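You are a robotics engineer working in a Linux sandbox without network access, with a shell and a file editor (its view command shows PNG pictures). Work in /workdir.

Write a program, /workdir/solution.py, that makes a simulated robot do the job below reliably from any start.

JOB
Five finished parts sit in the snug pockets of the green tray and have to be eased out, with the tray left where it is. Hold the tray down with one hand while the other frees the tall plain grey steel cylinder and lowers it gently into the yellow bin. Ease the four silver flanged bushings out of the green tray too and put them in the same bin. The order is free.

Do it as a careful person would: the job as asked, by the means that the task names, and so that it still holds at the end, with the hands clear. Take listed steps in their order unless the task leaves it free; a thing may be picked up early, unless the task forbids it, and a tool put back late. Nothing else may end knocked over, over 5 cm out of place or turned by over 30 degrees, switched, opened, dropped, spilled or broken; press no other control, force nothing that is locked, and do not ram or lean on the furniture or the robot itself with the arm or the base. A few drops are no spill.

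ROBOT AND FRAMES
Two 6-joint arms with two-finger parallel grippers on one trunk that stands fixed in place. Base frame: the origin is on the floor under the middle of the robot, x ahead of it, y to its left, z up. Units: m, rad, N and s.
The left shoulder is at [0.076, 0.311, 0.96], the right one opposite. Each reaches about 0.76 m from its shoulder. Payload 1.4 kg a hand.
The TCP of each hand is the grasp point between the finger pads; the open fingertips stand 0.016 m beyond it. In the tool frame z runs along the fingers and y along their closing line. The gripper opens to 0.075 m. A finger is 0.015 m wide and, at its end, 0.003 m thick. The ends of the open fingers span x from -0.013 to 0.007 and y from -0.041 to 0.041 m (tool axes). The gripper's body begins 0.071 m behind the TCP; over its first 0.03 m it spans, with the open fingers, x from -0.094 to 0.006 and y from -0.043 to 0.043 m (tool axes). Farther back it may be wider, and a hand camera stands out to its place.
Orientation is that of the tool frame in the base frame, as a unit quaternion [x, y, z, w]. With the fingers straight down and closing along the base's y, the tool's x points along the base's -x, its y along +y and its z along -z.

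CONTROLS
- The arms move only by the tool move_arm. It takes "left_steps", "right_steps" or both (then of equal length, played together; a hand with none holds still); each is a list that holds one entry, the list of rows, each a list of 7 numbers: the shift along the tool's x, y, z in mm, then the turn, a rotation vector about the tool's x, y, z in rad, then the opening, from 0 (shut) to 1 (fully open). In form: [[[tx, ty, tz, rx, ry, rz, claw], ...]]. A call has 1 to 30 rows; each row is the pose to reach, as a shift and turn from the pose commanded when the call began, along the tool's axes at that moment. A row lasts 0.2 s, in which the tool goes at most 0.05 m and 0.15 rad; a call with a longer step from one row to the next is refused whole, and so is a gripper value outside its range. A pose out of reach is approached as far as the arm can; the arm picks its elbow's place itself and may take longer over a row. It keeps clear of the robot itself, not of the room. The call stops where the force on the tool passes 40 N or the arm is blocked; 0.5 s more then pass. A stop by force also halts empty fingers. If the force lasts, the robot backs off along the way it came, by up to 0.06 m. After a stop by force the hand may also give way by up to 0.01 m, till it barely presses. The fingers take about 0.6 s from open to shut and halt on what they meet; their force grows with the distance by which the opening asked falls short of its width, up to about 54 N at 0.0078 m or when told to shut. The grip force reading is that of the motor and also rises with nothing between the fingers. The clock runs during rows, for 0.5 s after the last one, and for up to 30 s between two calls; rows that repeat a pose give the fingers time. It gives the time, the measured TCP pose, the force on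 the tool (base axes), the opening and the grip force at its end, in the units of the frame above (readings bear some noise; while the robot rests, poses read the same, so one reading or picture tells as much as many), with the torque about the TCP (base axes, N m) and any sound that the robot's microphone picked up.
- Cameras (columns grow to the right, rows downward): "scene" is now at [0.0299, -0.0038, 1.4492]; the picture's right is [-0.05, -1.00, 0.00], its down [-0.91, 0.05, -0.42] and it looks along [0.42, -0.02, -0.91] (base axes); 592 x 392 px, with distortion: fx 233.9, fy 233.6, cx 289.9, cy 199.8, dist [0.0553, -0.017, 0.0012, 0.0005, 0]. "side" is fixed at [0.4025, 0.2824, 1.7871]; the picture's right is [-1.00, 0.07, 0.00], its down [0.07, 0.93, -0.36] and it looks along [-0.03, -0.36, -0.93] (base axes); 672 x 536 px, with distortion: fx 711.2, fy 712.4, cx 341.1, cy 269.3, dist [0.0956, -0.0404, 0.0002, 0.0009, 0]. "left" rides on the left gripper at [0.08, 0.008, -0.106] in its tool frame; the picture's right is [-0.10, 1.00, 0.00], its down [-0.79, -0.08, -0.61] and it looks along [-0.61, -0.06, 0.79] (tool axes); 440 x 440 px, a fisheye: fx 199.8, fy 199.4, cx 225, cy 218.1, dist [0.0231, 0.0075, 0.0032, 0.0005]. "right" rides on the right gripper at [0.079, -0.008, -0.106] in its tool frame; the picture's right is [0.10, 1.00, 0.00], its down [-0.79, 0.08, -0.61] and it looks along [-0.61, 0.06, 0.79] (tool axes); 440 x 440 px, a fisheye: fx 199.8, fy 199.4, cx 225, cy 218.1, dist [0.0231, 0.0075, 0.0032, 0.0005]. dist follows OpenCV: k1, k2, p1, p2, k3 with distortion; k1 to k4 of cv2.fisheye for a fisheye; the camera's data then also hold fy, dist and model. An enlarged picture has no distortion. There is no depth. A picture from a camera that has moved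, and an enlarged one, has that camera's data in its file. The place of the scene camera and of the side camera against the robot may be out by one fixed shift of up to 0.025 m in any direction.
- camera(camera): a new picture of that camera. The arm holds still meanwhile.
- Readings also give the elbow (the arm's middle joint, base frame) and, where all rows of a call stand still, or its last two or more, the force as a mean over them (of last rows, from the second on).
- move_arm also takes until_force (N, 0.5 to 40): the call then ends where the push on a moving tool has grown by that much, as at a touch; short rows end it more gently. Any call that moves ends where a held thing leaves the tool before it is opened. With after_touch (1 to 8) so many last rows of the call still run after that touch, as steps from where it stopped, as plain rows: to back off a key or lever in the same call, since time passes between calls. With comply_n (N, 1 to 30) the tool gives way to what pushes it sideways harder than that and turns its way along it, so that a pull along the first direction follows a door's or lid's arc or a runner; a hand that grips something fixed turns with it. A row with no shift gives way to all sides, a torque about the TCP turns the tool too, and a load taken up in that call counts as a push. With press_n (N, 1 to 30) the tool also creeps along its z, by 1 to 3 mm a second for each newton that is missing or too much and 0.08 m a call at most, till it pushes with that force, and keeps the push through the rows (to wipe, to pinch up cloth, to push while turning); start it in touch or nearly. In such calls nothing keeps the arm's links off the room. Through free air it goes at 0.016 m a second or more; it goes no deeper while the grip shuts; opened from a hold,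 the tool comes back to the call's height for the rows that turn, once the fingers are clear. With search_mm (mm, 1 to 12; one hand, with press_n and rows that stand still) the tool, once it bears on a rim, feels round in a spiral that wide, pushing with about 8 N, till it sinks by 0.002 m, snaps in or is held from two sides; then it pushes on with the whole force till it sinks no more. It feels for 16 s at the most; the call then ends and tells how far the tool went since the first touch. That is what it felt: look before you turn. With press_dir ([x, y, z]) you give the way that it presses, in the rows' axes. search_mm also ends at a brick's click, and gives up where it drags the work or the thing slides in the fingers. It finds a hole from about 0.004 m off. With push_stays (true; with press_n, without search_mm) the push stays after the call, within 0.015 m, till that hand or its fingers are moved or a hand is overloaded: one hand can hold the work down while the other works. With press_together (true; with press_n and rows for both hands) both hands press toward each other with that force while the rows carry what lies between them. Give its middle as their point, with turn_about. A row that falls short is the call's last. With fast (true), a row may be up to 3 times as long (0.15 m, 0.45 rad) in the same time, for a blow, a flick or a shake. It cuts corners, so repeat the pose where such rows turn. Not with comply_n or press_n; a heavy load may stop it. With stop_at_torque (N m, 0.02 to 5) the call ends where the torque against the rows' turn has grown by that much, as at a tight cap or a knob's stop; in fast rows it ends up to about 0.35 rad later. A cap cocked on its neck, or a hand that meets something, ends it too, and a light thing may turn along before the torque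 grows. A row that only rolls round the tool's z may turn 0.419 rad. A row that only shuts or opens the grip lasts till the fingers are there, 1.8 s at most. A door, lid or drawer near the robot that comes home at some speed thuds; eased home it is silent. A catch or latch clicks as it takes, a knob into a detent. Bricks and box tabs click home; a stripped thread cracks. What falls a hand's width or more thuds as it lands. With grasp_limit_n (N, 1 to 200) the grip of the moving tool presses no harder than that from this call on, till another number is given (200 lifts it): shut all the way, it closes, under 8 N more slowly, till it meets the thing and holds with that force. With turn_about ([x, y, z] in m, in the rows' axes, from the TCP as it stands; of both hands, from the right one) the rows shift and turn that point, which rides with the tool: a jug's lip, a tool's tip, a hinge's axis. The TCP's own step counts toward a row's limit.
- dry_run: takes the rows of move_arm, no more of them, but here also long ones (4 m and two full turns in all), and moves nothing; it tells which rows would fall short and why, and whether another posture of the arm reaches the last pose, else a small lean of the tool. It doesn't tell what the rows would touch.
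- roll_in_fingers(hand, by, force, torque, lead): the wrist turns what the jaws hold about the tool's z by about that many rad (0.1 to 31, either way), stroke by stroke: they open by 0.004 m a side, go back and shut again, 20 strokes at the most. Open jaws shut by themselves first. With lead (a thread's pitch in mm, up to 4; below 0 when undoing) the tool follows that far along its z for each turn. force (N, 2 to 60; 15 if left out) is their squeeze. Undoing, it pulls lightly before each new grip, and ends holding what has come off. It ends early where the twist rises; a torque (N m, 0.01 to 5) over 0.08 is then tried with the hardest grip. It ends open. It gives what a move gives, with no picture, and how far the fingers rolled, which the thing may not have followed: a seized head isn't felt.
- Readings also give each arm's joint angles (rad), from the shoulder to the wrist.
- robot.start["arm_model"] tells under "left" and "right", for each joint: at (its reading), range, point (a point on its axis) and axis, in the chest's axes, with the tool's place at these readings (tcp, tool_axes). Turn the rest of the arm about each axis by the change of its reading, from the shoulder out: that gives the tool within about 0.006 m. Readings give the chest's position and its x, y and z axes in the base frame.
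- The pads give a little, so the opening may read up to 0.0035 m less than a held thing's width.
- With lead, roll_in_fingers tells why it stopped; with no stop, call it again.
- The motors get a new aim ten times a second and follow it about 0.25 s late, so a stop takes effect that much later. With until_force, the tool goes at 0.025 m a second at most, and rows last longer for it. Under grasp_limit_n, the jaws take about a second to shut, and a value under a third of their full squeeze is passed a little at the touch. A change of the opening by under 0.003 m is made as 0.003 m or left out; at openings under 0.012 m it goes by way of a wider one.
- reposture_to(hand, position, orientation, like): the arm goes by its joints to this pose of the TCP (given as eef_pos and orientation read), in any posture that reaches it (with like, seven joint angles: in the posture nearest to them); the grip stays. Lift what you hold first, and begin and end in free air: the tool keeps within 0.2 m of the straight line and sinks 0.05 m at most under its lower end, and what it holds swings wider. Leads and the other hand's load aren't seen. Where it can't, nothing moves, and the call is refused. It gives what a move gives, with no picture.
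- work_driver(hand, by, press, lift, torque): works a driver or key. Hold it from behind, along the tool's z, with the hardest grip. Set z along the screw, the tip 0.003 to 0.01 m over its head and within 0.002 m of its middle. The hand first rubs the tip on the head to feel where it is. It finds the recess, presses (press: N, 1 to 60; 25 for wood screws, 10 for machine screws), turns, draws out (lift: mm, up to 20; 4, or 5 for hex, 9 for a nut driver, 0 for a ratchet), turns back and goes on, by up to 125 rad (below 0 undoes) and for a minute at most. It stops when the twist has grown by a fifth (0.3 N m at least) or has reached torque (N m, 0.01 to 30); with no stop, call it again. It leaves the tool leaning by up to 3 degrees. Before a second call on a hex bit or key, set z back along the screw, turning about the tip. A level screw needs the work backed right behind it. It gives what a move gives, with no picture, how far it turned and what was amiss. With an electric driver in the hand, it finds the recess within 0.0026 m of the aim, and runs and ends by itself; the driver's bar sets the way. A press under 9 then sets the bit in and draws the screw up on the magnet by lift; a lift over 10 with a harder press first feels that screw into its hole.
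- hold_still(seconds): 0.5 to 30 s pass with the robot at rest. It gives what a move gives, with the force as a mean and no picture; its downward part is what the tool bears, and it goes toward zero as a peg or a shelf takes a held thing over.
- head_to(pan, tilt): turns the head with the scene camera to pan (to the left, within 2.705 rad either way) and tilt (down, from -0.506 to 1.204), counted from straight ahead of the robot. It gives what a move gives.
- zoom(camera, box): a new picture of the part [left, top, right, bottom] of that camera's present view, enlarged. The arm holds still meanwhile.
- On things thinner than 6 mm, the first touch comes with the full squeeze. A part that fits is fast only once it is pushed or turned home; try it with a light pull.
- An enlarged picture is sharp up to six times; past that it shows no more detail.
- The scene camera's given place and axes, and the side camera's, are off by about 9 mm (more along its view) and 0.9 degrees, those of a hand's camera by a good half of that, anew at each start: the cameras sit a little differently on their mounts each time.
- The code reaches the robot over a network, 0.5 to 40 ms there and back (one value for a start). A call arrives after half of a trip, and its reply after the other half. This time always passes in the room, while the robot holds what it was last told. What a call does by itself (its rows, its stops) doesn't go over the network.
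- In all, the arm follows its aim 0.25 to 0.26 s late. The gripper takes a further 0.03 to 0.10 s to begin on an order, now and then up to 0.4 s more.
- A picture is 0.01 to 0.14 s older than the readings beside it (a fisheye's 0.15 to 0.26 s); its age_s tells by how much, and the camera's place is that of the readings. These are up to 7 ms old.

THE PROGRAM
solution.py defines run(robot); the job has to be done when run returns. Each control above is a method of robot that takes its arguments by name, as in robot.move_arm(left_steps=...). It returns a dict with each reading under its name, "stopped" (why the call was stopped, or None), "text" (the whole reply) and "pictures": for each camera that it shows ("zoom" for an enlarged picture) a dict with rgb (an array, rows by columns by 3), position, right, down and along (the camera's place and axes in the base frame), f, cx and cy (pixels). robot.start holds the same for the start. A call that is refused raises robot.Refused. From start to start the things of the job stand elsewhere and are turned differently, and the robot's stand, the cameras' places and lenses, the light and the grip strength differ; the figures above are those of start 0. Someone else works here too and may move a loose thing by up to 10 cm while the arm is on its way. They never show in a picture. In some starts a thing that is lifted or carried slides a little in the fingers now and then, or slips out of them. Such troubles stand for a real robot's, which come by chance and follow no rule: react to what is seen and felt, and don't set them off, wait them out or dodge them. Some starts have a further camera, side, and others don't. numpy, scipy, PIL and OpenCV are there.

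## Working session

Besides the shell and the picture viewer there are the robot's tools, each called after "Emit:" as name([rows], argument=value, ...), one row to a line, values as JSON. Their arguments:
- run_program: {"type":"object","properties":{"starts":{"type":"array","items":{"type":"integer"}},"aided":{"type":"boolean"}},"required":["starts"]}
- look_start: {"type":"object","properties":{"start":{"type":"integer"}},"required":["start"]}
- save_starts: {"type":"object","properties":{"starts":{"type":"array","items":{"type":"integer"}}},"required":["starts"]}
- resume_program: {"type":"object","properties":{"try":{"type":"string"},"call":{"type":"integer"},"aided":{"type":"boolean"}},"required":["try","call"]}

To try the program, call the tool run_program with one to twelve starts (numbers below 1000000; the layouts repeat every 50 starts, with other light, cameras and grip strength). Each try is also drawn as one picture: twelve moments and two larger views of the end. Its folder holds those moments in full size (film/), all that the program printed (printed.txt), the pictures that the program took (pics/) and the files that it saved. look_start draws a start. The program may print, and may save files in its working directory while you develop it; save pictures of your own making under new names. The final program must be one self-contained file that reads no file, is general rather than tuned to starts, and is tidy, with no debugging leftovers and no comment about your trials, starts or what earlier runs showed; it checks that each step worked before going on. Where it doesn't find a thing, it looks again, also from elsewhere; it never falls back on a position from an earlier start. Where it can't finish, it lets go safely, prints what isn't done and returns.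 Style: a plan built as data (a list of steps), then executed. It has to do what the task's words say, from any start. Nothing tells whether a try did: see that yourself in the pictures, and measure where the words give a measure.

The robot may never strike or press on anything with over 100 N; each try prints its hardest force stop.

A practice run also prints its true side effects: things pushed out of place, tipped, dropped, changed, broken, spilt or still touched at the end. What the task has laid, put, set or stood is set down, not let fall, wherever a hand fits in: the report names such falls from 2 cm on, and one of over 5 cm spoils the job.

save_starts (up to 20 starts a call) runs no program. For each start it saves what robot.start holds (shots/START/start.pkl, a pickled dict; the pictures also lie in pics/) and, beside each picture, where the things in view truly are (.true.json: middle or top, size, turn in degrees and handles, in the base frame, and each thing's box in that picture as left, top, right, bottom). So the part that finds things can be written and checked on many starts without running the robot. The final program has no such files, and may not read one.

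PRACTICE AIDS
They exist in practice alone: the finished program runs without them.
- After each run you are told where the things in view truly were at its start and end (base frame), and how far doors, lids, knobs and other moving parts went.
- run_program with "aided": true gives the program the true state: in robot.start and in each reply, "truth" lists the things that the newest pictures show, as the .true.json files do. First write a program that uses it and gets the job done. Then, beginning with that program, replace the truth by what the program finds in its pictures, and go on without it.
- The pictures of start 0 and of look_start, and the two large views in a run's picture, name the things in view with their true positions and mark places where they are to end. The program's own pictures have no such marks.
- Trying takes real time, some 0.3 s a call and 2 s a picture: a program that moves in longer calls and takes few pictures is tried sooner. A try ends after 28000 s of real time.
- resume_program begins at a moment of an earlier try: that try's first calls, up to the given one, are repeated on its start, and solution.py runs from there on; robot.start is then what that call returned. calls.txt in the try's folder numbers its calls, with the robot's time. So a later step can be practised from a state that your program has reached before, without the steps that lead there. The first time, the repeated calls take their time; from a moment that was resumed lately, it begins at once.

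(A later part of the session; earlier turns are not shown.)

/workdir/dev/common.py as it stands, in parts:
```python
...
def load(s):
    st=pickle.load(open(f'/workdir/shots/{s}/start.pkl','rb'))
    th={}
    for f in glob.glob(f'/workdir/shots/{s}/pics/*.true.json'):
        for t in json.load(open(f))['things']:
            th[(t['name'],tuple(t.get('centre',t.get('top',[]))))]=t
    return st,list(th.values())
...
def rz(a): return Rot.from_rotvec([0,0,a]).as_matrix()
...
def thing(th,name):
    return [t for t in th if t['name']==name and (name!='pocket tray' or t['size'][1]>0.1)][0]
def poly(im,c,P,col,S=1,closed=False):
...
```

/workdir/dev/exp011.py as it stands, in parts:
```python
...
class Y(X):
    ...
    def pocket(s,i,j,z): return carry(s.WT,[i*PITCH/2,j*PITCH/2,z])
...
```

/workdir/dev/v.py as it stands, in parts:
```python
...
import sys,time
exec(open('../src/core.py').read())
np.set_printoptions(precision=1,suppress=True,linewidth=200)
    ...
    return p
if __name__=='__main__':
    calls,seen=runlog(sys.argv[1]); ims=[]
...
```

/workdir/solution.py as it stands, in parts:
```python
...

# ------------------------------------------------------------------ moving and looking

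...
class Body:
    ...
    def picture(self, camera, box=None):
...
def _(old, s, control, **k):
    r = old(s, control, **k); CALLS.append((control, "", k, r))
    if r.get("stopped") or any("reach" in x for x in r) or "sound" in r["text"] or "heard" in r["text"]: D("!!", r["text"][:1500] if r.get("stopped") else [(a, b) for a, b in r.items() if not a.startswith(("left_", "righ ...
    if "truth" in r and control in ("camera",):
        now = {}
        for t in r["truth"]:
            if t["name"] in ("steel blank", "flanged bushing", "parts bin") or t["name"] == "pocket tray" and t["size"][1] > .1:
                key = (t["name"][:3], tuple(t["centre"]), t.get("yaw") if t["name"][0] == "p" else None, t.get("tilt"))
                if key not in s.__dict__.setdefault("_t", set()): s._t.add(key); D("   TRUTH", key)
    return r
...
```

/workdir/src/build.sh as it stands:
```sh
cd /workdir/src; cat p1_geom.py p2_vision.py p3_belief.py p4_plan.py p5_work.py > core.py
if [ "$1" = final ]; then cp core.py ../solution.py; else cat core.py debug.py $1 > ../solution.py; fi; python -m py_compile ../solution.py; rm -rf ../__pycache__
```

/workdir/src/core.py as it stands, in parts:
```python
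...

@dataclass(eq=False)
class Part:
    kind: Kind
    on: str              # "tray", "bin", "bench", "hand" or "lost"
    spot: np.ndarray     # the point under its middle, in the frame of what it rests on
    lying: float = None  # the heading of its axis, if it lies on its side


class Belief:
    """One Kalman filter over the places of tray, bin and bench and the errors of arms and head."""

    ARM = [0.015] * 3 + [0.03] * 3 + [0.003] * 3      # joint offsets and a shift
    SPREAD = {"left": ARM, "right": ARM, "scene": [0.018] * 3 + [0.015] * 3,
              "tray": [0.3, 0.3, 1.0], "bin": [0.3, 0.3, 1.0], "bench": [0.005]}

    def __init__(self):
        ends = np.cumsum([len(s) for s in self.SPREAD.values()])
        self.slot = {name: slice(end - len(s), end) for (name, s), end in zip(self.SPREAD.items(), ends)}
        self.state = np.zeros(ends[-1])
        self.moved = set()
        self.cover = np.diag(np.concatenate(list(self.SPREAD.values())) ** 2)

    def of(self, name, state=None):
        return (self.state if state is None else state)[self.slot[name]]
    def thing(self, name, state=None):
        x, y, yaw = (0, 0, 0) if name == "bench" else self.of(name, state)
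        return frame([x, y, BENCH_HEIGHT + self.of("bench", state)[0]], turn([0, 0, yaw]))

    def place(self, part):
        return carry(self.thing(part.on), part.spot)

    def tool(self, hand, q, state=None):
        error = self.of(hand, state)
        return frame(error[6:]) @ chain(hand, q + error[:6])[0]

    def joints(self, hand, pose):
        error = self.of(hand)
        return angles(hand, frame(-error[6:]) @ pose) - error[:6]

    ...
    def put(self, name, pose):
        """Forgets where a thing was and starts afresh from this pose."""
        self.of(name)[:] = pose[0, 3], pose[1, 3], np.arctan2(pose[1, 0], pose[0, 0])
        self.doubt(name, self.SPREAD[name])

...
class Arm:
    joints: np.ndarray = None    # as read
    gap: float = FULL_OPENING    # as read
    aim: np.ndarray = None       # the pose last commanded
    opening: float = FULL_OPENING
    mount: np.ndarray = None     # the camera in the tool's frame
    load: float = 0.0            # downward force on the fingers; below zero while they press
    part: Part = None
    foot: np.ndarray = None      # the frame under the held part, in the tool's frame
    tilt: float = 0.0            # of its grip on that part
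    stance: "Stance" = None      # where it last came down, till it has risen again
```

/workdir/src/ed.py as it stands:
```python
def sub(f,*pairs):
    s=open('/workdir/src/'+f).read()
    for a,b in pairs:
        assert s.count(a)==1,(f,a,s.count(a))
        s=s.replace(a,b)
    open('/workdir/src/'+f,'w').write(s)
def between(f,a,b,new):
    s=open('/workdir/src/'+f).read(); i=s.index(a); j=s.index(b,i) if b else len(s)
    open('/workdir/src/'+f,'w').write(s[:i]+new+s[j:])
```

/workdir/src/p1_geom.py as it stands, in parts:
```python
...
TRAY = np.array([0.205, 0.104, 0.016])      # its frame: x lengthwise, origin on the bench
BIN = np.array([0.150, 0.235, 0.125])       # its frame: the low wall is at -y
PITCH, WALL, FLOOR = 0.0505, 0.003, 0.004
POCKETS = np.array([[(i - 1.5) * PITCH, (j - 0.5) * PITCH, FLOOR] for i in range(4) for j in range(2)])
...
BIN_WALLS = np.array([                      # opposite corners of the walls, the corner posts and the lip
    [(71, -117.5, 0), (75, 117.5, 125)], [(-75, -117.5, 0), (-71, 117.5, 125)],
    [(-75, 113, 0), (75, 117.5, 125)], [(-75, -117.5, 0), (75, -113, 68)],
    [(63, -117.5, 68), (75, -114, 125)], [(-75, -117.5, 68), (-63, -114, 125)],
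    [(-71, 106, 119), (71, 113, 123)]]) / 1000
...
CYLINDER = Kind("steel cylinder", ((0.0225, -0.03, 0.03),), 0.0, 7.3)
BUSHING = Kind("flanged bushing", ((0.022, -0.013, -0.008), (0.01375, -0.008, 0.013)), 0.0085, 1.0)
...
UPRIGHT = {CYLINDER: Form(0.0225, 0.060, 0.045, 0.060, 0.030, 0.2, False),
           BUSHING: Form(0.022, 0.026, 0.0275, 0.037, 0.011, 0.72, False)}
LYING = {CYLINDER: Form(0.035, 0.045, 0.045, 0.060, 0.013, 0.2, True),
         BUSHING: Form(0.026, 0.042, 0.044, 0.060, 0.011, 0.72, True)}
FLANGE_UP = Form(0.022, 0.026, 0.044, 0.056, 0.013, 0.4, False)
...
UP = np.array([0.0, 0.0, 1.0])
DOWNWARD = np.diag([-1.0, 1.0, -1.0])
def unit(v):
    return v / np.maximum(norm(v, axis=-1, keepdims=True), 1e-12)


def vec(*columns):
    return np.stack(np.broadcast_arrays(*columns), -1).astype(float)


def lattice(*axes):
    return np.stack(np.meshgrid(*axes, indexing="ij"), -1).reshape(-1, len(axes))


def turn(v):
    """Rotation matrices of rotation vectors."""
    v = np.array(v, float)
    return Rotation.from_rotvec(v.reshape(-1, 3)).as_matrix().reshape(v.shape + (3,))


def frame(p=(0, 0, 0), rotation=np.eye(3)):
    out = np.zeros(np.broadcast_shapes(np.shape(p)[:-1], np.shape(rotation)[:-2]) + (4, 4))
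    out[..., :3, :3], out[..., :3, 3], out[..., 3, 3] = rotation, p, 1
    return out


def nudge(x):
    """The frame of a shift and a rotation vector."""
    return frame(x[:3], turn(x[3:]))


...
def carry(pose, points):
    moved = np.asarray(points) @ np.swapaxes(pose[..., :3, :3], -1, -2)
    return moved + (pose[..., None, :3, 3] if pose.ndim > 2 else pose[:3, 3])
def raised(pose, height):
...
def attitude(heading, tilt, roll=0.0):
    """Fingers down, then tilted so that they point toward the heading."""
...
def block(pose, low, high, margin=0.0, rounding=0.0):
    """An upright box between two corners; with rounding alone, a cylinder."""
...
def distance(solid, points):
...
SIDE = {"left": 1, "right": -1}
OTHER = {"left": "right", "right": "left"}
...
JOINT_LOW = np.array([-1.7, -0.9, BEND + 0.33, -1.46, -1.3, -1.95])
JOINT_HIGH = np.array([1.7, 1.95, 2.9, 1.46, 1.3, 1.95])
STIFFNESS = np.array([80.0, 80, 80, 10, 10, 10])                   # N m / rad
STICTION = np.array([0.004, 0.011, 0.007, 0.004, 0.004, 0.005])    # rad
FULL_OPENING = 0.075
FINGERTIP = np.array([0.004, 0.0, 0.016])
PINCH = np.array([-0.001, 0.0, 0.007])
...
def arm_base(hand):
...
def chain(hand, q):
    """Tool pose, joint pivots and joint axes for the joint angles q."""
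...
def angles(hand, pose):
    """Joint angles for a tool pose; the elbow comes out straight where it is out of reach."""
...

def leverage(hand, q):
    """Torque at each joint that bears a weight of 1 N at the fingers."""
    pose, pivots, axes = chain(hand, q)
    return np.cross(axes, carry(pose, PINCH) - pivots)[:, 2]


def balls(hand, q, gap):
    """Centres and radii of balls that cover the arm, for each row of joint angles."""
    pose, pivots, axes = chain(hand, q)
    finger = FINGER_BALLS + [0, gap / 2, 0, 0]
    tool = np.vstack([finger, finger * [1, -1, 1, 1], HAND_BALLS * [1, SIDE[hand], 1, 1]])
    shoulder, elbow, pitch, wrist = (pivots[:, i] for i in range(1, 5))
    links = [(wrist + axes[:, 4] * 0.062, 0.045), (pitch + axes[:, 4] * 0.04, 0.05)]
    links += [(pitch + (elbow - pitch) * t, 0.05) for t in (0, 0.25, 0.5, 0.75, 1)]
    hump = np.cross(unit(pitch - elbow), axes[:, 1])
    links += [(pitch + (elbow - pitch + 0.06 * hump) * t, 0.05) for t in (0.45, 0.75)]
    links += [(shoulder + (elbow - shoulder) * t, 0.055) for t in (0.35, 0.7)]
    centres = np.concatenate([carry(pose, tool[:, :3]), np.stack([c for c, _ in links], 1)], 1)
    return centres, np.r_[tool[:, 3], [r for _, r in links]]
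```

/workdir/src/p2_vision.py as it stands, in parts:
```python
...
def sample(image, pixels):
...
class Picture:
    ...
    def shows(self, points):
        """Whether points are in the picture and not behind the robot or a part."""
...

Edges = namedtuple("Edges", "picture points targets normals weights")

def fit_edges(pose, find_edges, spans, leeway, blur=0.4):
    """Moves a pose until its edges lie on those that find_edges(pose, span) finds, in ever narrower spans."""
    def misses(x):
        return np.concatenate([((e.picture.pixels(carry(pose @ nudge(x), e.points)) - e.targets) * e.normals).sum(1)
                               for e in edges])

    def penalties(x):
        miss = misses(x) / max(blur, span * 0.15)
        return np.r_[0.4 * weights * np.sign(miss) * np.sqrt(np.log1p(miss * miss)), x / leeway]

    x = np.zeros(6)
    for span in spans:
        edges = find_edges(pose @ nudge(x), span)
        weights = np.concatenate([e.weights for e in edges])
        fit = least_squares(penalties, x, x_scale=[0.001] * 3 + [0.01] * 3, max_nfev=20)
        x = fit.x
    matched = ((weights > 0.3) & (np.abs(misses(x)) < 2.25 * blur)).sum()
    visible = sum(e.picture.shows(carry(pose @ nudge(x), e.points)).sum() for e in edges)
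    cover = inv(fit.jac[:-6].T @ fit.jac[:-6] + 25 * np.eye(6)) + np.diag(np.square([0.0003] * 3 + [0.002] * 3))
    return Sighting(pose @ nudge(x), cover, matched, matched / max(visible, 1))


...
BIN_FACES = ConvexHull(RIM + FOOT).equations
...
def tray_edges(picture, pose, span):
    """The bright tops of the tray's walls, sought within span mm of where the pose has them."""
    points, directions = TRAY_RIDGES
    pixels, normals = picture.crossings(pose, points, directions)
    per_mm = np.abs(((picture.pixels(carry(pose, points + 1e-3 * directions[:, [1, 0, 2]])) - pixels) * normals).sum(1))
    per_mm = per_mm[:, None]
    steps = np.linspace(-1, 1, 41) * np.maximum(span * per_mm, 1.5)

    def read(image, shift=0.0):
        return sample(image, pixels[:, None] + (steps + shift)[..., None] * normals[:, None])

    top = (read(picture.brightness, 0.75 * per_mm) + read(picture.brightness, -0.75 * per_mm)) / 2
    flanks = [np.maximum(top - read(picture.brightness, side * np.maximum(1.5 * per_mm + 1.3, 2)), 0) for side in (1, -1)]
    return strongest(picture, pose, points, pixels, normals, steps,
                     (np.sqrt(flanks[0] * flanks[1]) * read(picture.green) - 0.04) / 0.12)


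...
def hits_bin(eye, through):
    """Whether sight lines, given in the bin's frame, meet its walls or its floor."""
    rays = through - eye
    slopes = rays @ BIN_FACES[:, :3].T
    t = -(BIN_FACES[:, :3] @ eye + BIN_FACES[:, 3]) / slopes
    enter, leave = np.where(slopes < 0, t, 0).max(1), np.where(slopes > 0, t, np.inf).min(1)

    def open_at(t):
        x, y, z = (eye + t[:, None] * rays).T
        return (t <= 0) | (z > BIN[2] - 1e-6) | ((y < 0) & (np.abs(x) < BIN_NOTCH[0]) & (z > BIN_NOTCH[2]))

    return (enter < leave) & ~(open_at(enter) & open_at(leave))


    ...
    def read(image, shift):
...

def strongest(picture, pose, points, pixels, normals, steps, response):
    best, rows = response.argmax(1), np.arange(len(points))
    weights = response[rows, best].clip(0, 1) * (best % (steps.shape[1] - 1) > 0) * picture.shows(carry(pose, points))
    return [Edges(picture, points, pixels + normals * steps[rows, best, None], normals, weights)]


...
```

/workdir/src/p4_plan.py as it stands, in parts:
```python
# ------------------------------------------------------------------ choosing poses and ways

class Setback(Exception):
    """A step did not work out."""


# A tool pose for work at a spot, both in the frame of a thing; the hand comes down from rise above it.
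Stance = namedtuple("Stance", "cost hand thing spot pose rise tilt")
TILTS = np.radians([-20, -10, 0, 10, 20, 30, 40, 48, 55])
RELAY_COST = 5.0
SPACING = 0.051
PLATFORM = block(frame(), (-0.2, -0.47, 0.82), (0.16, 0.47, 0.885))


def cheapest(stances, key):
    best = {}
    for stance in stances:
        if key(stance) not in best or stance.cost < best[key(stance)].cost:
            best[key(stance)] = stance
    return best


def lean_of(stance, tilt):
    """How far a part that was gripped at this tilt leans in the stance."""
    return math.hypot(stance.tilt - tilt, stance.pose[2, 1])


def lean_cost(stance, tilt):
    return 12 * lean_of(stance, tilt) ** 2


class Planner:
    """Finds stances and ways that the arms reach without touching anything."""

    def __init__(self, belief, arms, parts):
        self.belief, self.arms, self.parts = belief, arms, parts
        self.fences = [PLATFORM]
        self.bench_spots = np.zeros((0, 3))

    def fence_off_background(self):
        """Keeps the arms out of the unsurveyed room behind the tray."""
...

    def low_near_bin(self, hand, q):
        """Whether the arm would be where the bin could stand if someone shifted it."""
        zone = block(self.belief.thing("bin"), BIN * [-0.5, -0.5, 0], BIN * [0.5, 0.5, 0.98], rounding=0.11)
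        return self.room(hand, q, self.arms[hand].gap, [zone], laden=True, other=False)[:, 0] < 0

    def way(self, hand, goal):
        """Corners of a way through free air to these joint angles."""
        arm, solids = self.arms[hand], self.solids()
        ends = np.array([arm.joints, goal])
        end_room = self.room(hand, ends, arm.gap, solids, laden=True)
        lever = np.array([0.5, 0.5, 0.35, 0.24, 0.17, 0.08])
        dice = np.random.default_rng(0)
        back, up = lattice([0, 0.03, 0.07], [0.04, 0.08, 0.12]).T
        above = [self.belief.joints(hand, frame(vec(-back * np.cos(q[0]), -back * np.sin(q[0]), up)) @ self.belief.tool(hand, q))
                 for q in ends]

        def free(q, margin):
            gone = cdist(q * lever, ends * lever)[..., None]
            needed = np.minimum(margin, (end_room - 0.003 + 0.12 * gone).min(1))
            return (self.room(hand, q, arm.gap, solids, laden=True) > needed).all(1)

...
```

```bash
cd /workdir/src; python - <<'E'
from ed import *
between('p1_geom.py','def leverage(','def balls(','''def compliance(hand, q):
    """How far each joint, and how far the fingers, give way to a weight of 1 N at the fingers."""
    pose, pivots, axes = chain(hand, q)
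    sweeps = np.cross(axes, carry(pose, [PINCH]) - pivots)
    give = -sweeps[..., 2] / STIFFNESS
    return give, norm((sweeps * give[..., None]).sum(-2), axis=-1)


''')
sub('p1_geom.py',('FULL_OPENING = 0.075\n','MOST_LEAD = 0.075                                                  # m by which a command may lead the tool\nFULL_OPENING = 0.075\n'))

sub('p2_vision.py',('"picture points targets normals weights"','"picture points targets normals weights shown"'),
('    visible = sum(e.picture.shows(carry(pose @ nudge(x), e.points)).sum() for e in edges)\n','    visible = sum(e.shown.sum() for e in edges)\n'),
('''    return strongest(picture, pose, points, pixels, normals, steps,
                     (np.sqrt(flanks[0] * flanks[1]) * read(picture.green) - 0.04) / 0.12)''','''    response = np.sqrt(flanks[0] * flanks[1]) * read(picture.green)
    return strongest(picture, pose, points, pixels, normals, steps, (response - 0.04) / 0.12, sample(picture.yellow, pixels) < 0.5)'''),
('''normals, steps, response):
    best, rows = response.argmax(1), np.arange(len(points))
    weights = response[rows, best].clip(0, 1) * (best % (steps.shape[1] - 1) > 0) * picture.shows(carry(pose, points))
    return [Edges(picture, points, pixels + normals * steps[rows, best, None], normals, weights)]''','''normals, steps, response, uncovered=True):
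    best, rows, shown = response.argmax(1), np.arange(len(points)), picture.shows(carry(pose, points)) & uncovered
    weights = response[rows, best].clip(0, 1) * (best % (steps.shape[1] - 1) > 0) * shown
    return [Edges(picture, points, pixels + normals * steps[rows, best, None], normals, weights, shown)]'''),
('t = -(BIN_FACES[:, :3] @ eye + BIN_FACES[:, 3]) / slopes','t = -(eye @ BIN_FACES[:, :3].T + BIN_FACES[:, 3]) / slopes'))

between('p3_belief.py','@dataclass(eq=False)','class Belief','''@dataclass(eq=False)
class Part:
    kind: Kind
    on: str               # "tray", "bin", "bench", or the hand that holds it
    middle: np.ndarray    # in the frame of that, like the axis
    axis: np.ndarray
    seated: bool = True   # it has not left its pocket
    lost: bool = False    # it is not known to be where it last was
    setbacks: int = 0

    def footing(self):
        """The form in which it rests, and the frame under it."""
        rise = self.axis[2]
        if abs(rise) > 0.64:
            form, up = FLANGE_UP if rise < 0 and self.kind is BUSHING else UPRIGHT[self.kind], self.axis * np.sign(rise)
            return form, frame(self.middle - up * form.height / 2, turn(unit(np.cross(UP, up)) * np.arccos(min(up[2], 1))))
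        radius, low, high = self.kind.drums[0]
        up = unit(UP - rise * self.axis)
        axes = np.stack([self.axis, np.cross(up, self.axis), up], -1)
        return LYING[self.kind], frame(self.middle + self.axis * (low + high) / 2 - up * radius, axes)


''')
sub('p3_belief.py',('''    def place(self, part):
        return carry(self.thing(part.on), part.spot)

''',''),
('''    foot: np.ndarray = None      # the frame under the held part, in the tool's frame
    tilt: float = 0.0            # of its grip on that part
''','''    grip: "Stance" = None        # in which it took that part
'''))

open('p4_plan.py','w').write('''# ------------------------------------------------------------------ choosing poses and ways

class Setback(Exception):
    """A step did not work out."""


# A tool pose for work at a spot, both in the frame of a thing. The hand comes down from rise above
# it, with its fingers that far open; margin is the least by which it clears things and its own limits.
Stance = namedtuple("Stance", "hand thing form rise opening load spot pose tilt cost margin", defaults=[0.0])
TILTS = np.radians([-20, -10, 0, 10, 20, 30, 40, 48, 55])
PRESS = 6.0       # N with which the tray is held down
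RELAY_COST = 5.0
SPACING = 0.051   # between the middles of parts in the bin
PLATFORM = block(frame(), (-0.2, -0.47, 0.82), (0.16, 0.47, 0.885))


def cheapest(stances, key):
    best = {}
    for stance in stances:
        if key(stance) not in best or stance.cost < best[key(stance)].cost:
            best[key(stance)] = stance
    return best


def grasp(stance):
    return stance.hand, stance.tilt


def spot_of(stance):
    return tuple(stance.spot)


def grip_pose(form, heading, tilt, sideways=0.0):
    """The tool's pose in the frame under a part."""
    axes = turn(vec(np.cos(heading) * sideways, np.sin(heading) * sideways, 0)) @ attitude(heading, tilt)
    return frame(vec(0, 0, form.tips + 0.009 * np.cos(tilt) + 0.008 * np.sin(tilt)) - axes @ PINCH, axes)


class Planner:
    """Finds stances and ways that the arms reach without touching anything."""

    def __init__(self, belief, arms, parts):
        self.belief, self.arms, self.parts = belief, arms, parts
        self.fences, self.shunned = [PLATFORM], []
        self.bench_spots = np.zeros((0, 3))

    def support(self, name):
        return self.belief.tool(name, self.arms[name].joints) if name in SIDE else self.belief.thing(name)

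    def place(self, part):
        """A part's middle and axis in the room."""
        return carry(self.support(part.on), part.middle), self.support(part.on)[:3, :3] @ part.axis

    def transfer(self, part, on):
        middle, axis = self.place(part)
        part.on, part.middle, part.axis = on, carry(inv(self.support(on)), middle), axis @ self.support(on)[:3, :3]

    def envelope(self, part):
        """An upright cylinder round a part."""
        (middle, axis), form = self.place(part), UPRIGHT[part.kind]
        level, upright = norm(axis[:2]), abs(axis[2])
        half = UP * (form.height / 2 * upright + form.radius * level)
        radius = min(form.radius + form.height / 2 * level, math.hypot(form.radius, form.height / 2))
        return block(frame(middle), -half, half, 0.002, radius)

    def fence_off_background(self):
        """Keeps the arms out of the unsurveyed room behind the tray."""
        tray = self.belief.thing("tray")
        behind = -np.sign(carry(inv(tray), np.zeros(3))[1])
        toward_bin = np.sign((inv(tray) @ self.belief.thing("bin"))[0, 3])
        self.fences = [PLATFORM, block(tray, (-0.6 * toward_bin, 0.17 * behind, 0), (0.03 * toward_bin, 0.6 * behind, 1))]

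    def solids(self, without=None, wall_margin=0.0):
        tray, box = self.belief.thing("tray"), self.belief.thing("bin")
        out = [block(self.belief.thing("bench"), (-2, -2, -1), (2, 2, 0))] + self.fences
        x, y, z = TRAY * [0.5, 0.5, 1]
        out += [block(tray, (i * PITCH - WALL / 2, -y, 0), (i * PITCH + WALL / 2, y, z), wall_margin) for i in range(-2, 3)]
        out += [block(tray, (-x, i * PITCH - WALL / 2, 0), (x, i * PITCH + WALL / 2, z), wall_margin) for i in range(-1, 2)]
        out += [block(box, low, high) for low, high in BIN_WALLS]
        return out + [self.envelope(part) for part in self.parts if part is not without and part.on not in SIDE]

    def room(self, hand, q, gap, solids, laden=False, other=False):
        """Clearance of each row of joint angles from each solid and, last, from the other arm."""
        centres, radii = self.belief.balls(hand, q, gap)
        radii = radii + 0.006 * (radii > 0.011)
        part = self.arms[hand].part
        if laden and part:
            form = UPRIGHT[part.kind]
            centres = np.concatenate([centres, carry(self.belief.tool(hand, np.atleast_2d(q)), [part.middle])], 1)
            radii = np.r_[radii, math.hypot(form.radius, form.height / 2)]
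        gaps = [(distance(solid, centres) - radii).min(1) for solid in solids]
        if other:
            partner = self.arms[OTHER[hand]]
            gaps.append(self.apart(centres, radii, *self.belief.balls(OTHER[hand], partner.joints, partner.gap)))
        return np.array(gaps).T

    @staticmethod
    def apart(centres, radii, other_centres, other_radii):
        between = cdist(centres.reshape(-1, 3), other_centres.reshape(-1, 3)) - np.tile(other_radii, len(other_centres))
        return (between.min(1).reshape(centres.shape[:2]) - radii).min(1) - 0.006

    def descent(self, stance):
        """Joint angles from above a stance down to it."""
        pose = self.belief.thing(stance.thing) @ stance.pose
        return np.array([self.belief.joints(stance.hand, raised(pose, height))
                         for height in np.linspace(stance.rise, 0, 2 + int(stance.rise / 0.06))])

    def rank(self, batch, solids):
        """The stances of a batch (a Stance of arrays) that the hand can come down to, best first."""
        q = self.descent(batch)
        play = np.minimum(q - JOINT_LOW, JOINT_HIGH - q).min(0)
        costs = batch.cost + np.exp(-play.clip(0) / 0.15).sum(1) + 0.3 * q[-1, :, 4] ** 2 + 0.1 * q[-1, :, 5] ** 2
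        margins = (play * [0.1, 0.1, 0.04, 0.1, 0.1, 0.1]).min(1)
        keep = np.flatnonzero(margins > -0.002)
        room = np.full((len(keep), 1), np.inf)
        for level in q[::-1]:
            room = np.minimum(room, self.room(batch.hand, level[keep], batch.opening, solids))
            keep, room = keep[room.min(1) > -0.002], room[room.min(1) > -0.002]
        lead = batch.load * compliance(batch.hand, q[-1, keep])[1]
        costs = costs[keep] + np.exp(-room / 0.006).sum(1) + 2 * (lead / MOST_LEAD) ** 4
        margins = np.min([margins[keep], room.min(1), (MOST_LEAD - lead) / 2], axis=0)
        poses = batch.pose[keep]
        if batch.thing != "bin":
            to_bin = inv(self.belief.thing("bin")) @ self.belief.thing(batch.thing)
            for height in (0.025, batch.rise):
                eyes = (to_bin @ raised(poses, height) @ self.arms[batch.hand].mount)[:, :3, 3]
                costs += hits_bin(eyes, carry(to_bin, batch.spot[keep]))
        for failed in self.shunned:
            if (failed.hand, failed.thing) == (batch.hand, batch.thing):
                costs += 3 * (norm((poses - failed.pose)[:, :3] * [1, 1, 1, 15], axis=(1, 2)) < 0.5)
        return [Stance(*batch[:6], batch.spot[keep[i]], poses[i], batch.tilt[keep[i]], costs[i], margins[i])
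                for i in np.argsort(costs)]

    def bearing(self, hand, thing, spots):
        """Heading from the arm's base to each spot, in the thing's frame."""
        away = spots - carry(inv(self.belief.thing(thing)), arm_base(hand))
        return np.arctan2(away[..., 1], away[..., 0])

    def grips(self, hand, part, form, thing, feet):
        """Stances in which a hand grips a part that rests on one of these frames of the tray or the bench."""
        if form.lying:
            index, heading, tilt, sideways = lattice(range(len(feet)), [0, np.pi], TILTS, np.linspace(-0.6, 0.6, 7)).T
        else:
            index, heading, tilt, sideways = lattice(range(len(feet)), np.radians(range(-110, 111, 10)), TILTS, [0]).T
        feet = feet[index.astype(int)]
        spots = feet[:, :3, 3]
        poses = feet @ grip_pose(form, heading + (0 if form.lying else self.bearing(hand, thing, spots)), tilt, sideways)
        costs = 1.5 * np.arccos(-poses[:, 2, 2].clip(-1, 1)) ** 2 + 5 * poses[:, 2, 1] ** 2
        opening = FULL_OPENING if thing == "bench" else form.opening + 0.008 * (not part.seated)
        return self.rank(Stance(hand, thing, form, 0.065, opening, part.kind.weight, spots, poses, tilt, costs), self.solids(part))

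    def bin_stances(self, hand, kind, form):
        """Stances over the free spots of the bin's floor, some of them leaning sideways."""
        x, y = BIN[:2] / 2 - WALL - 0.037
        spots = lattice(np.linspace(-x, x, 5), np.linspace(-y, y, 10), [FLOOR])
        for inside in self.parts:
            if inside.on == "bin":
                spots = spots[norm((spots - inside.middle)[:, :2], axis=1) > form.radius + inside.footing()[0].radius + 0.004]
        leans = [0] if form is UPRIGHT[CYLINDER] else [-0.36, -0.18, 0, 0.18, 0.36]
        index, heading, tilt, sideways = lattice(range(len(spots)), np.radians(range(0, 360, 15)), TILTS, leans).T
        spots = spots[index.astype(int)]
        poses = frame(spots + vec(0, 0, 0.02 * np.abs(sideways))) @ grip_pose(form, heading, tilt, sideways)
        return self.rank(Stance(hand, "bin", form, BIN[2] + 0.02, form.opening, kind.weight, spots, poses, tilt, 0), self.solids())

    def touchdowns(self, stances, tilt):
        """The best of these stances, shifted so that a part gripped at this tilt settles on the spot when let go."""
        form = stances[0].form
        spots, poses, costs = (np.array([getattr(s, field) for s in stances]) for field in ("spot", "pose", "cost"))
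        feet = poses @ inv(grip_pose(form, 0, tilt))
        up = feet[:, :3, 2]
        lean = np.arcsin(np.abs(feet[:, 2, 0])) if form.lying else np.arccos(up[:, 2].clip(-1, 1))
        foot = spots + form.radius * (unit(up * [1, 1, 0]) * (1 - np.cos(lean))[:, None] + vec(0, 0, np.sin(lean)))
        head = carry(self.belief.thing("bin"), foot + 0.7 * form.height * up)
        solids = self.solids()
        fits = (lean < form.lean) & (np.min([distance(solid, head) for solid in solids], axis=0) > 0.52 * form.width)
        extra = 6 * (lean / form.lean) ** 2
        best = np.flatnonzero(fits)[np.argsort((costs + extra)[fits])[:150]]
        poses = frame(foot - feet[:, :3, 3]) @ poses
        return self.rank(stances[0]._replace(spot=spots[best], pose=poses[best], tilt=tilt + 0 * best, cost=extra[best]), solids)

    def packing_costs(self, count):
        """For each spot of the bin, how much harder it gets to place this many more parts once it is taken."""
        stances = [s for hand in SIDE for s in self.bin_stances(hand, BUSHING, UPRIGHT[BUSHING]) if s.margin > 0.002]
        best = cheapest([s._replace(cost=s.cost + 12 * (min(s.tilt, 0) ** 2 + s.pose[2, 1] ** 2)) for s in stances], spot_of)
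        spots, costs = np.reshape(list(best), (-1, 3)), np.array([s.cost for s in best.values()])
        clash = cdist(spots, spots) < SPACING
        sets = np.zeros((1, 0), int)
        for _ in range(count):
            row, more = np.nonzero(~clash[sets].any(1) & (np.arange(len(spots)) > sets.max(1, initial=-1)[:, None]))
            sets = np.c_[sets[row], more] if len(row) else sets
        totals = costs[sets].sum(1) - costs[sets].sum(1).min()

        @functools.cache
        def cost(spot):
            return totals[~(norm(spots - spot, axis=1) < SPACING)[sets].any(1)].min(initial=12.0)

        return cost

    def bin_goals(self, part, form):
        """Stances in the bin for each hand and tilt of grip."""
        def packed(stances):
            return [s._replace(cost=s.cost + packing(spot_of(s))) for s in stances]

        packing = self.packing_costs(sum(p is not part and p.on != "bin" for p in self.parts))
        goals = []
        for hand in SIDE:
            stances = packed(self.bin_stances(hand, part.kind, form))
            goals += [goal for tilt in TILTS if stances for goal in packed(self.touchdowns(stances, tilt))]
        return goals

    def bench_stances(self, part, form):
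        """Stances of both hands over the free spots of the bench."""
        middles = carry(self.belief.thing("bench"), self.bench_spots + UP * 0.005)
        standing = [block(self.belief.thing(name), -size / 2, size / 2) for name, size in (("tray", TRAY), ("bin", BIN))]
        standing += [self.envelope(p) for p in self.parts if p.on == "bench" and p is not part]
        spots = self.bench_spots[np.min([distance(solid, middles) for solid in standing], axis=0) > form.radius + 0.018]
        turns = turn(vec(0, 0, np.radians(range(0, 180 if form.lying else 1, 30))))
        return [s for hand in SIDE for s in self.grips(hand, part, form, "bench", frame(spots[:, None], turns).reshape(-1, 4, 4))]

    def destinations(self, part, form, margin):
        """For each hand and tilt of grip, where to take the part: to the bin, or first to the bench."""
        in_bin, on_bench = self.bin_goals(part, form), self.bench_stances(part, form)
        sure = cheapest([s for s in in_bin if s.margin > margin + 0.003], grasp)
        onward = cheapest([s._replace(cost=s.cost + sure[grasp(s)].cost) for s in on_bench
                           if s.margin > margin + 0.005 and grasp(s) in sure], spot_of)
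        relays = [s._replace(cost=s.cost + onward[spot_of(s)].cost + RELAY_COST) for s in on_bench if spot_of(s) in onward]
        return cheapest([s for s in in_bin + relays if s.margin > margin], grasp)

    def holds(self, hand):
        """Stances in which the shut fingertips stand in an empty pocket."""
        taken = [part.middle[:2] for part in self.parts if part.on == "tray"]
        spots = POCKETS[cdist(POCKETS[:, :2], taken).min(1) > 0.04]
        index, heading, tilt, roll = lattice(range(len(spots)), np.radians(range(-75, 76, 15)),
                                             np.radians([0, 15, 25, 35, 45, 52, 58]), np.radians([-90, -50, 0, 50, 90])).T
        spots = spots[index.astype(int)]
        heading = heading + self.bearing(hand, "tray", spots)
        axes = attitude(heading, tilt, roll)
        ahead = vec(np.cos(heading), np.sin(heading), 0) * 0.006 * np.tan(tilt)[:, None]
        batch = Stance(hand, "tray", None, 0.06, 0.0, PRESS, spots, frame(spots + ahead - axes @ FINGERTIP, axes), tilt, 1.5 * tilt ** 2)
        holds = [s for s in self.rank(batch, self.solids(wall_margin=0.005)) if s.margin > 0]
        if holds and self.arms[hand].load < 0:
            holds.append(self.arms[hand].stance._replace(cost=holds[0].cost - 1.5))
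        return holds

    def hold_beside(self, grip, holds):
        """The best of these holds that leaves room for the gripping hand, or None."""
        hand = OTHER[grip.hand]
        q = self.belief.joints(hand, self.belief.thing("tray") @ np.array([hold.pose for hold in holds]))
        room = self.apart(*self.belief.balls(hand, q, 0.0), *self.belief.balls(grip.hand, self.descent(grip), 0.06)) - 0.012
        costs = np.where(room > 0, [hold.cost for hold in holds] + 2 * np.exp(-np.abs(room) / 0.012), np.inf)
        return holds[costs.argmin()]._replace(cost=costs.min()) if np.isfinite(costs.min()) else None

    def route(self, part):
        """The best hold on the tray (None for a part on the bench), grip and destination; None if there is no way."""
        form, foot = part.footing()
        goals = self.destinations(part, form, 0.0)
        options = []
        for hand in SIDE:
            grips = [g for g in self.grips(hand, part, form, part.on, foot[None]) if g.margin > 0 and grasp(g) in goals]
            grips.sort(key=lambda g: g.cost + goals[grasp(g)].cost)
            holds = self.holds(OTHER[hand]) if grips and part.on == "tray" else []
            least = min((hold.cost for hold in holds), default=0)
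            for grip in grips:
                goal = goals[grasp(grip)]
                if any(option[0] < grip.cost + goal.cost + least for option in options):
                    break
                hold = self.hold_beside(grip, holds) if holds else None
                if hold or part.on != "tray":
                    options.append((grip.cost + goal.cost + (hold.cost if hold else 0), hold, grip, goal))
        return min(options, key=lambda option: option[0])[1:] if options else None

    def crowded(self, stance):
        """Whether the other arm, as it stands, is in the way of a stance."""
        return self.room(stance.hand, self.descent(stance), stance.opening, [], laden=True, other=True).min() < 0.02

    def viewpoints(self, hand, point, height):
        """Joint angles from which the hand's camera overlooks a point from at least this height, best first."""
        heading, tilt, heights = lattice(np.radians([0, -35, 35]), np.radians([-15, 0, 15, 30, 45]), height + np.arange(3) * 0.05).T
        axes = attitude(heading + self.bearing(hand, "bench", point), tilt)
        spots = np.tile(point * [1, 1, 0], (len(tilt), 1))
        poses = frame(spots - axes[:, :, 2] * (heights / np.cos(tilt))[:, None], axes)
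        solids = [solid if solid is PLATFORM else solid._replace(margin=0.03) for solid in self.solids()]
        stances = self.rank(Stance(hand, "bench", None, 0.0, FULL_OPENING, 0.0, spots, poses, tilt, tilt + 5 * heights), solids)
        return [self.descent(s)[0] for s in stances if s.margin > 0 and not self.crowded(s)]

'''+(lambda s:s[s.index('    def low_near_bin'):])(open('p4_plan.py.old').read() if __import__('os').path.exists('p4_plan.py.old') else open('../solution.py').read()[open('../solution.py').read().index('    def low_near_bin'):open('../solution.py').read().index('# ------------------------------------------------------------------ moving and looking')]))
sub('p4_plan.py',('[zone], laden=True, other=False)','[zone], laden=True)'),
('end_room = self.room(hand, ends, arm.gap, solids, laden=True)','end_room = self.room(hand, ends, arm.gap, solids, laden=True, other=True)'),
('(self.room(hand, q, arm.gap, solids, laden=True) > needed)','(self.room(hand, q, arm.gap, solids, laden=True, other=True) > needed)'))
E
cat p1_geom.py p2_vision.py p3_belief.py p4_plan.py > core.py; cd ../dev; cat > t3.py <<'E'
from common import *
import sys,time
exec(open('../src/core.py').read())
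def world(s,shift=0):
    st,th=load(s); B=Belief(); t=thing(th,'pocket tray'); b=thing(th,'parts bin')
    B.put('tray',frame(t['centre'],rz(np.radians(t['yaw'])))); B.put('bin',frame(np.array(b['centre'])+shift,rz(np.radians(b['yaw']))))
    parts=[Part(k,'tray',np.array([i*PITCH/2,j*PITCH/2,FLOOR+UPRIGHT[k].height/2]),UP) for k,i,j in((CYLINDER,3,-1),(BUSHING,1,1),(BUSHING,-1,-1),(BUSHING,-1,1),(BUSHING,-3,1))]
    arms={h:Arm(joints=angles(h,frame([.22,.42*k,1.02],rz(.6*k)@DOWNWARD)),mount=frame([.08,.008*k,-.106])) for h,k in SIDE.items()}
    P=Planner(B,arms,parts); P.fence_off_background()
    P.bench_spots=carry(B.thing('tray'),lattice(np.arange(-.1,.3,.025),np.arange(-.05,.11,.025),[0]))*[1,1,0]
    return B,P,parts,arms
def simulate(B,P,parts,arms,rng):
    out=[]
    while True:
        todo=[p for p in parts if p.on!='bin' and not p.lost]
        if not todo: break
        p,route=next(((p,r) for p in todo for r in [P.route(p)] if r),(None,None))
        if p is None: out.append('FAIL'+str([(p.kind.name[0],p.on,[(len(P.grips(h,p,p.footing()[0],p.on,p.footing()[1][None])),len(P.bin_stances(h,p.kind,p.footing()[0])),len(P.holds(OTHER[h]))) for h in SIDE]) for p in todo])); break
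        txt=p.kind.name[0].replace('f','').replace('s','C:')
        for n in range(4):
            if not route: txt+='STUCK'; p.lost=True; break
            hold,grip,goal=route
            for a in arms.values(): a.load=0
            if hold:
                same=arms[hold.hand].stance is not None and arms[hold.hand].stance.pose is hold.pose
                arms[hold.hand].load=-5; arms[hold.hand].stance=hold; txt+='=' if same else 'h%d'%np.degrees(hold.tilt+.001)
            arms[grip.hand].stance=None
            lean=np.degrees(np.arccos(min(1,(goal.pose@inv(grip_pose(goal.form,0,goal.tilt)))[2,2])))
            txt+='%s%d'%(grip.hand[0].upper(),np.degrees(grip.tilt+.001))+('/%.0f(%.0f)'%(lean,goal.cost) if goal.thing=='bin' else '')
            p.on=goal.thing;p.middle=goal.spot+UP*goal.form.height/2+rng.normal(0,.002,3)*[1,1,0]; p.seated=False
            if p.on=='bin': break
            route=P.route(p)
        else: txt+='LOOP'; p.lost=True
        out.append(txt)
    return ' | '.join(out)
if __name__=='__main__':
  for s in eval(sys.argv[1]):
    try: W=world(s)
    except IndexError: print(s,'no truth'); continue
    t0=time.time(); print(s,simulate(*W,np.random.default_rng(s)),'%.0fs'%(time.time()-t0),flush=True)
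E
OMP_NUM_THREADS=1 python t3.py "[6,16]"
```

```text
6 C:h15R30/0(1) | =R48/0(3) | h25R40/22(4) | h45R55/12(16) | FAIL[('f', 'tray', [(67, 0, 236), (3, 0, 596)])] 8s
16 C:h25R40/0(2) | =R55/32(5) | h35L48/10(14) | FAIL[('f', 'tray', [(148, 0, 45), (0, 5, 809)]), ('f', 'tray', [(147, 0, 45), (0, 5, 809)])] 6s
```

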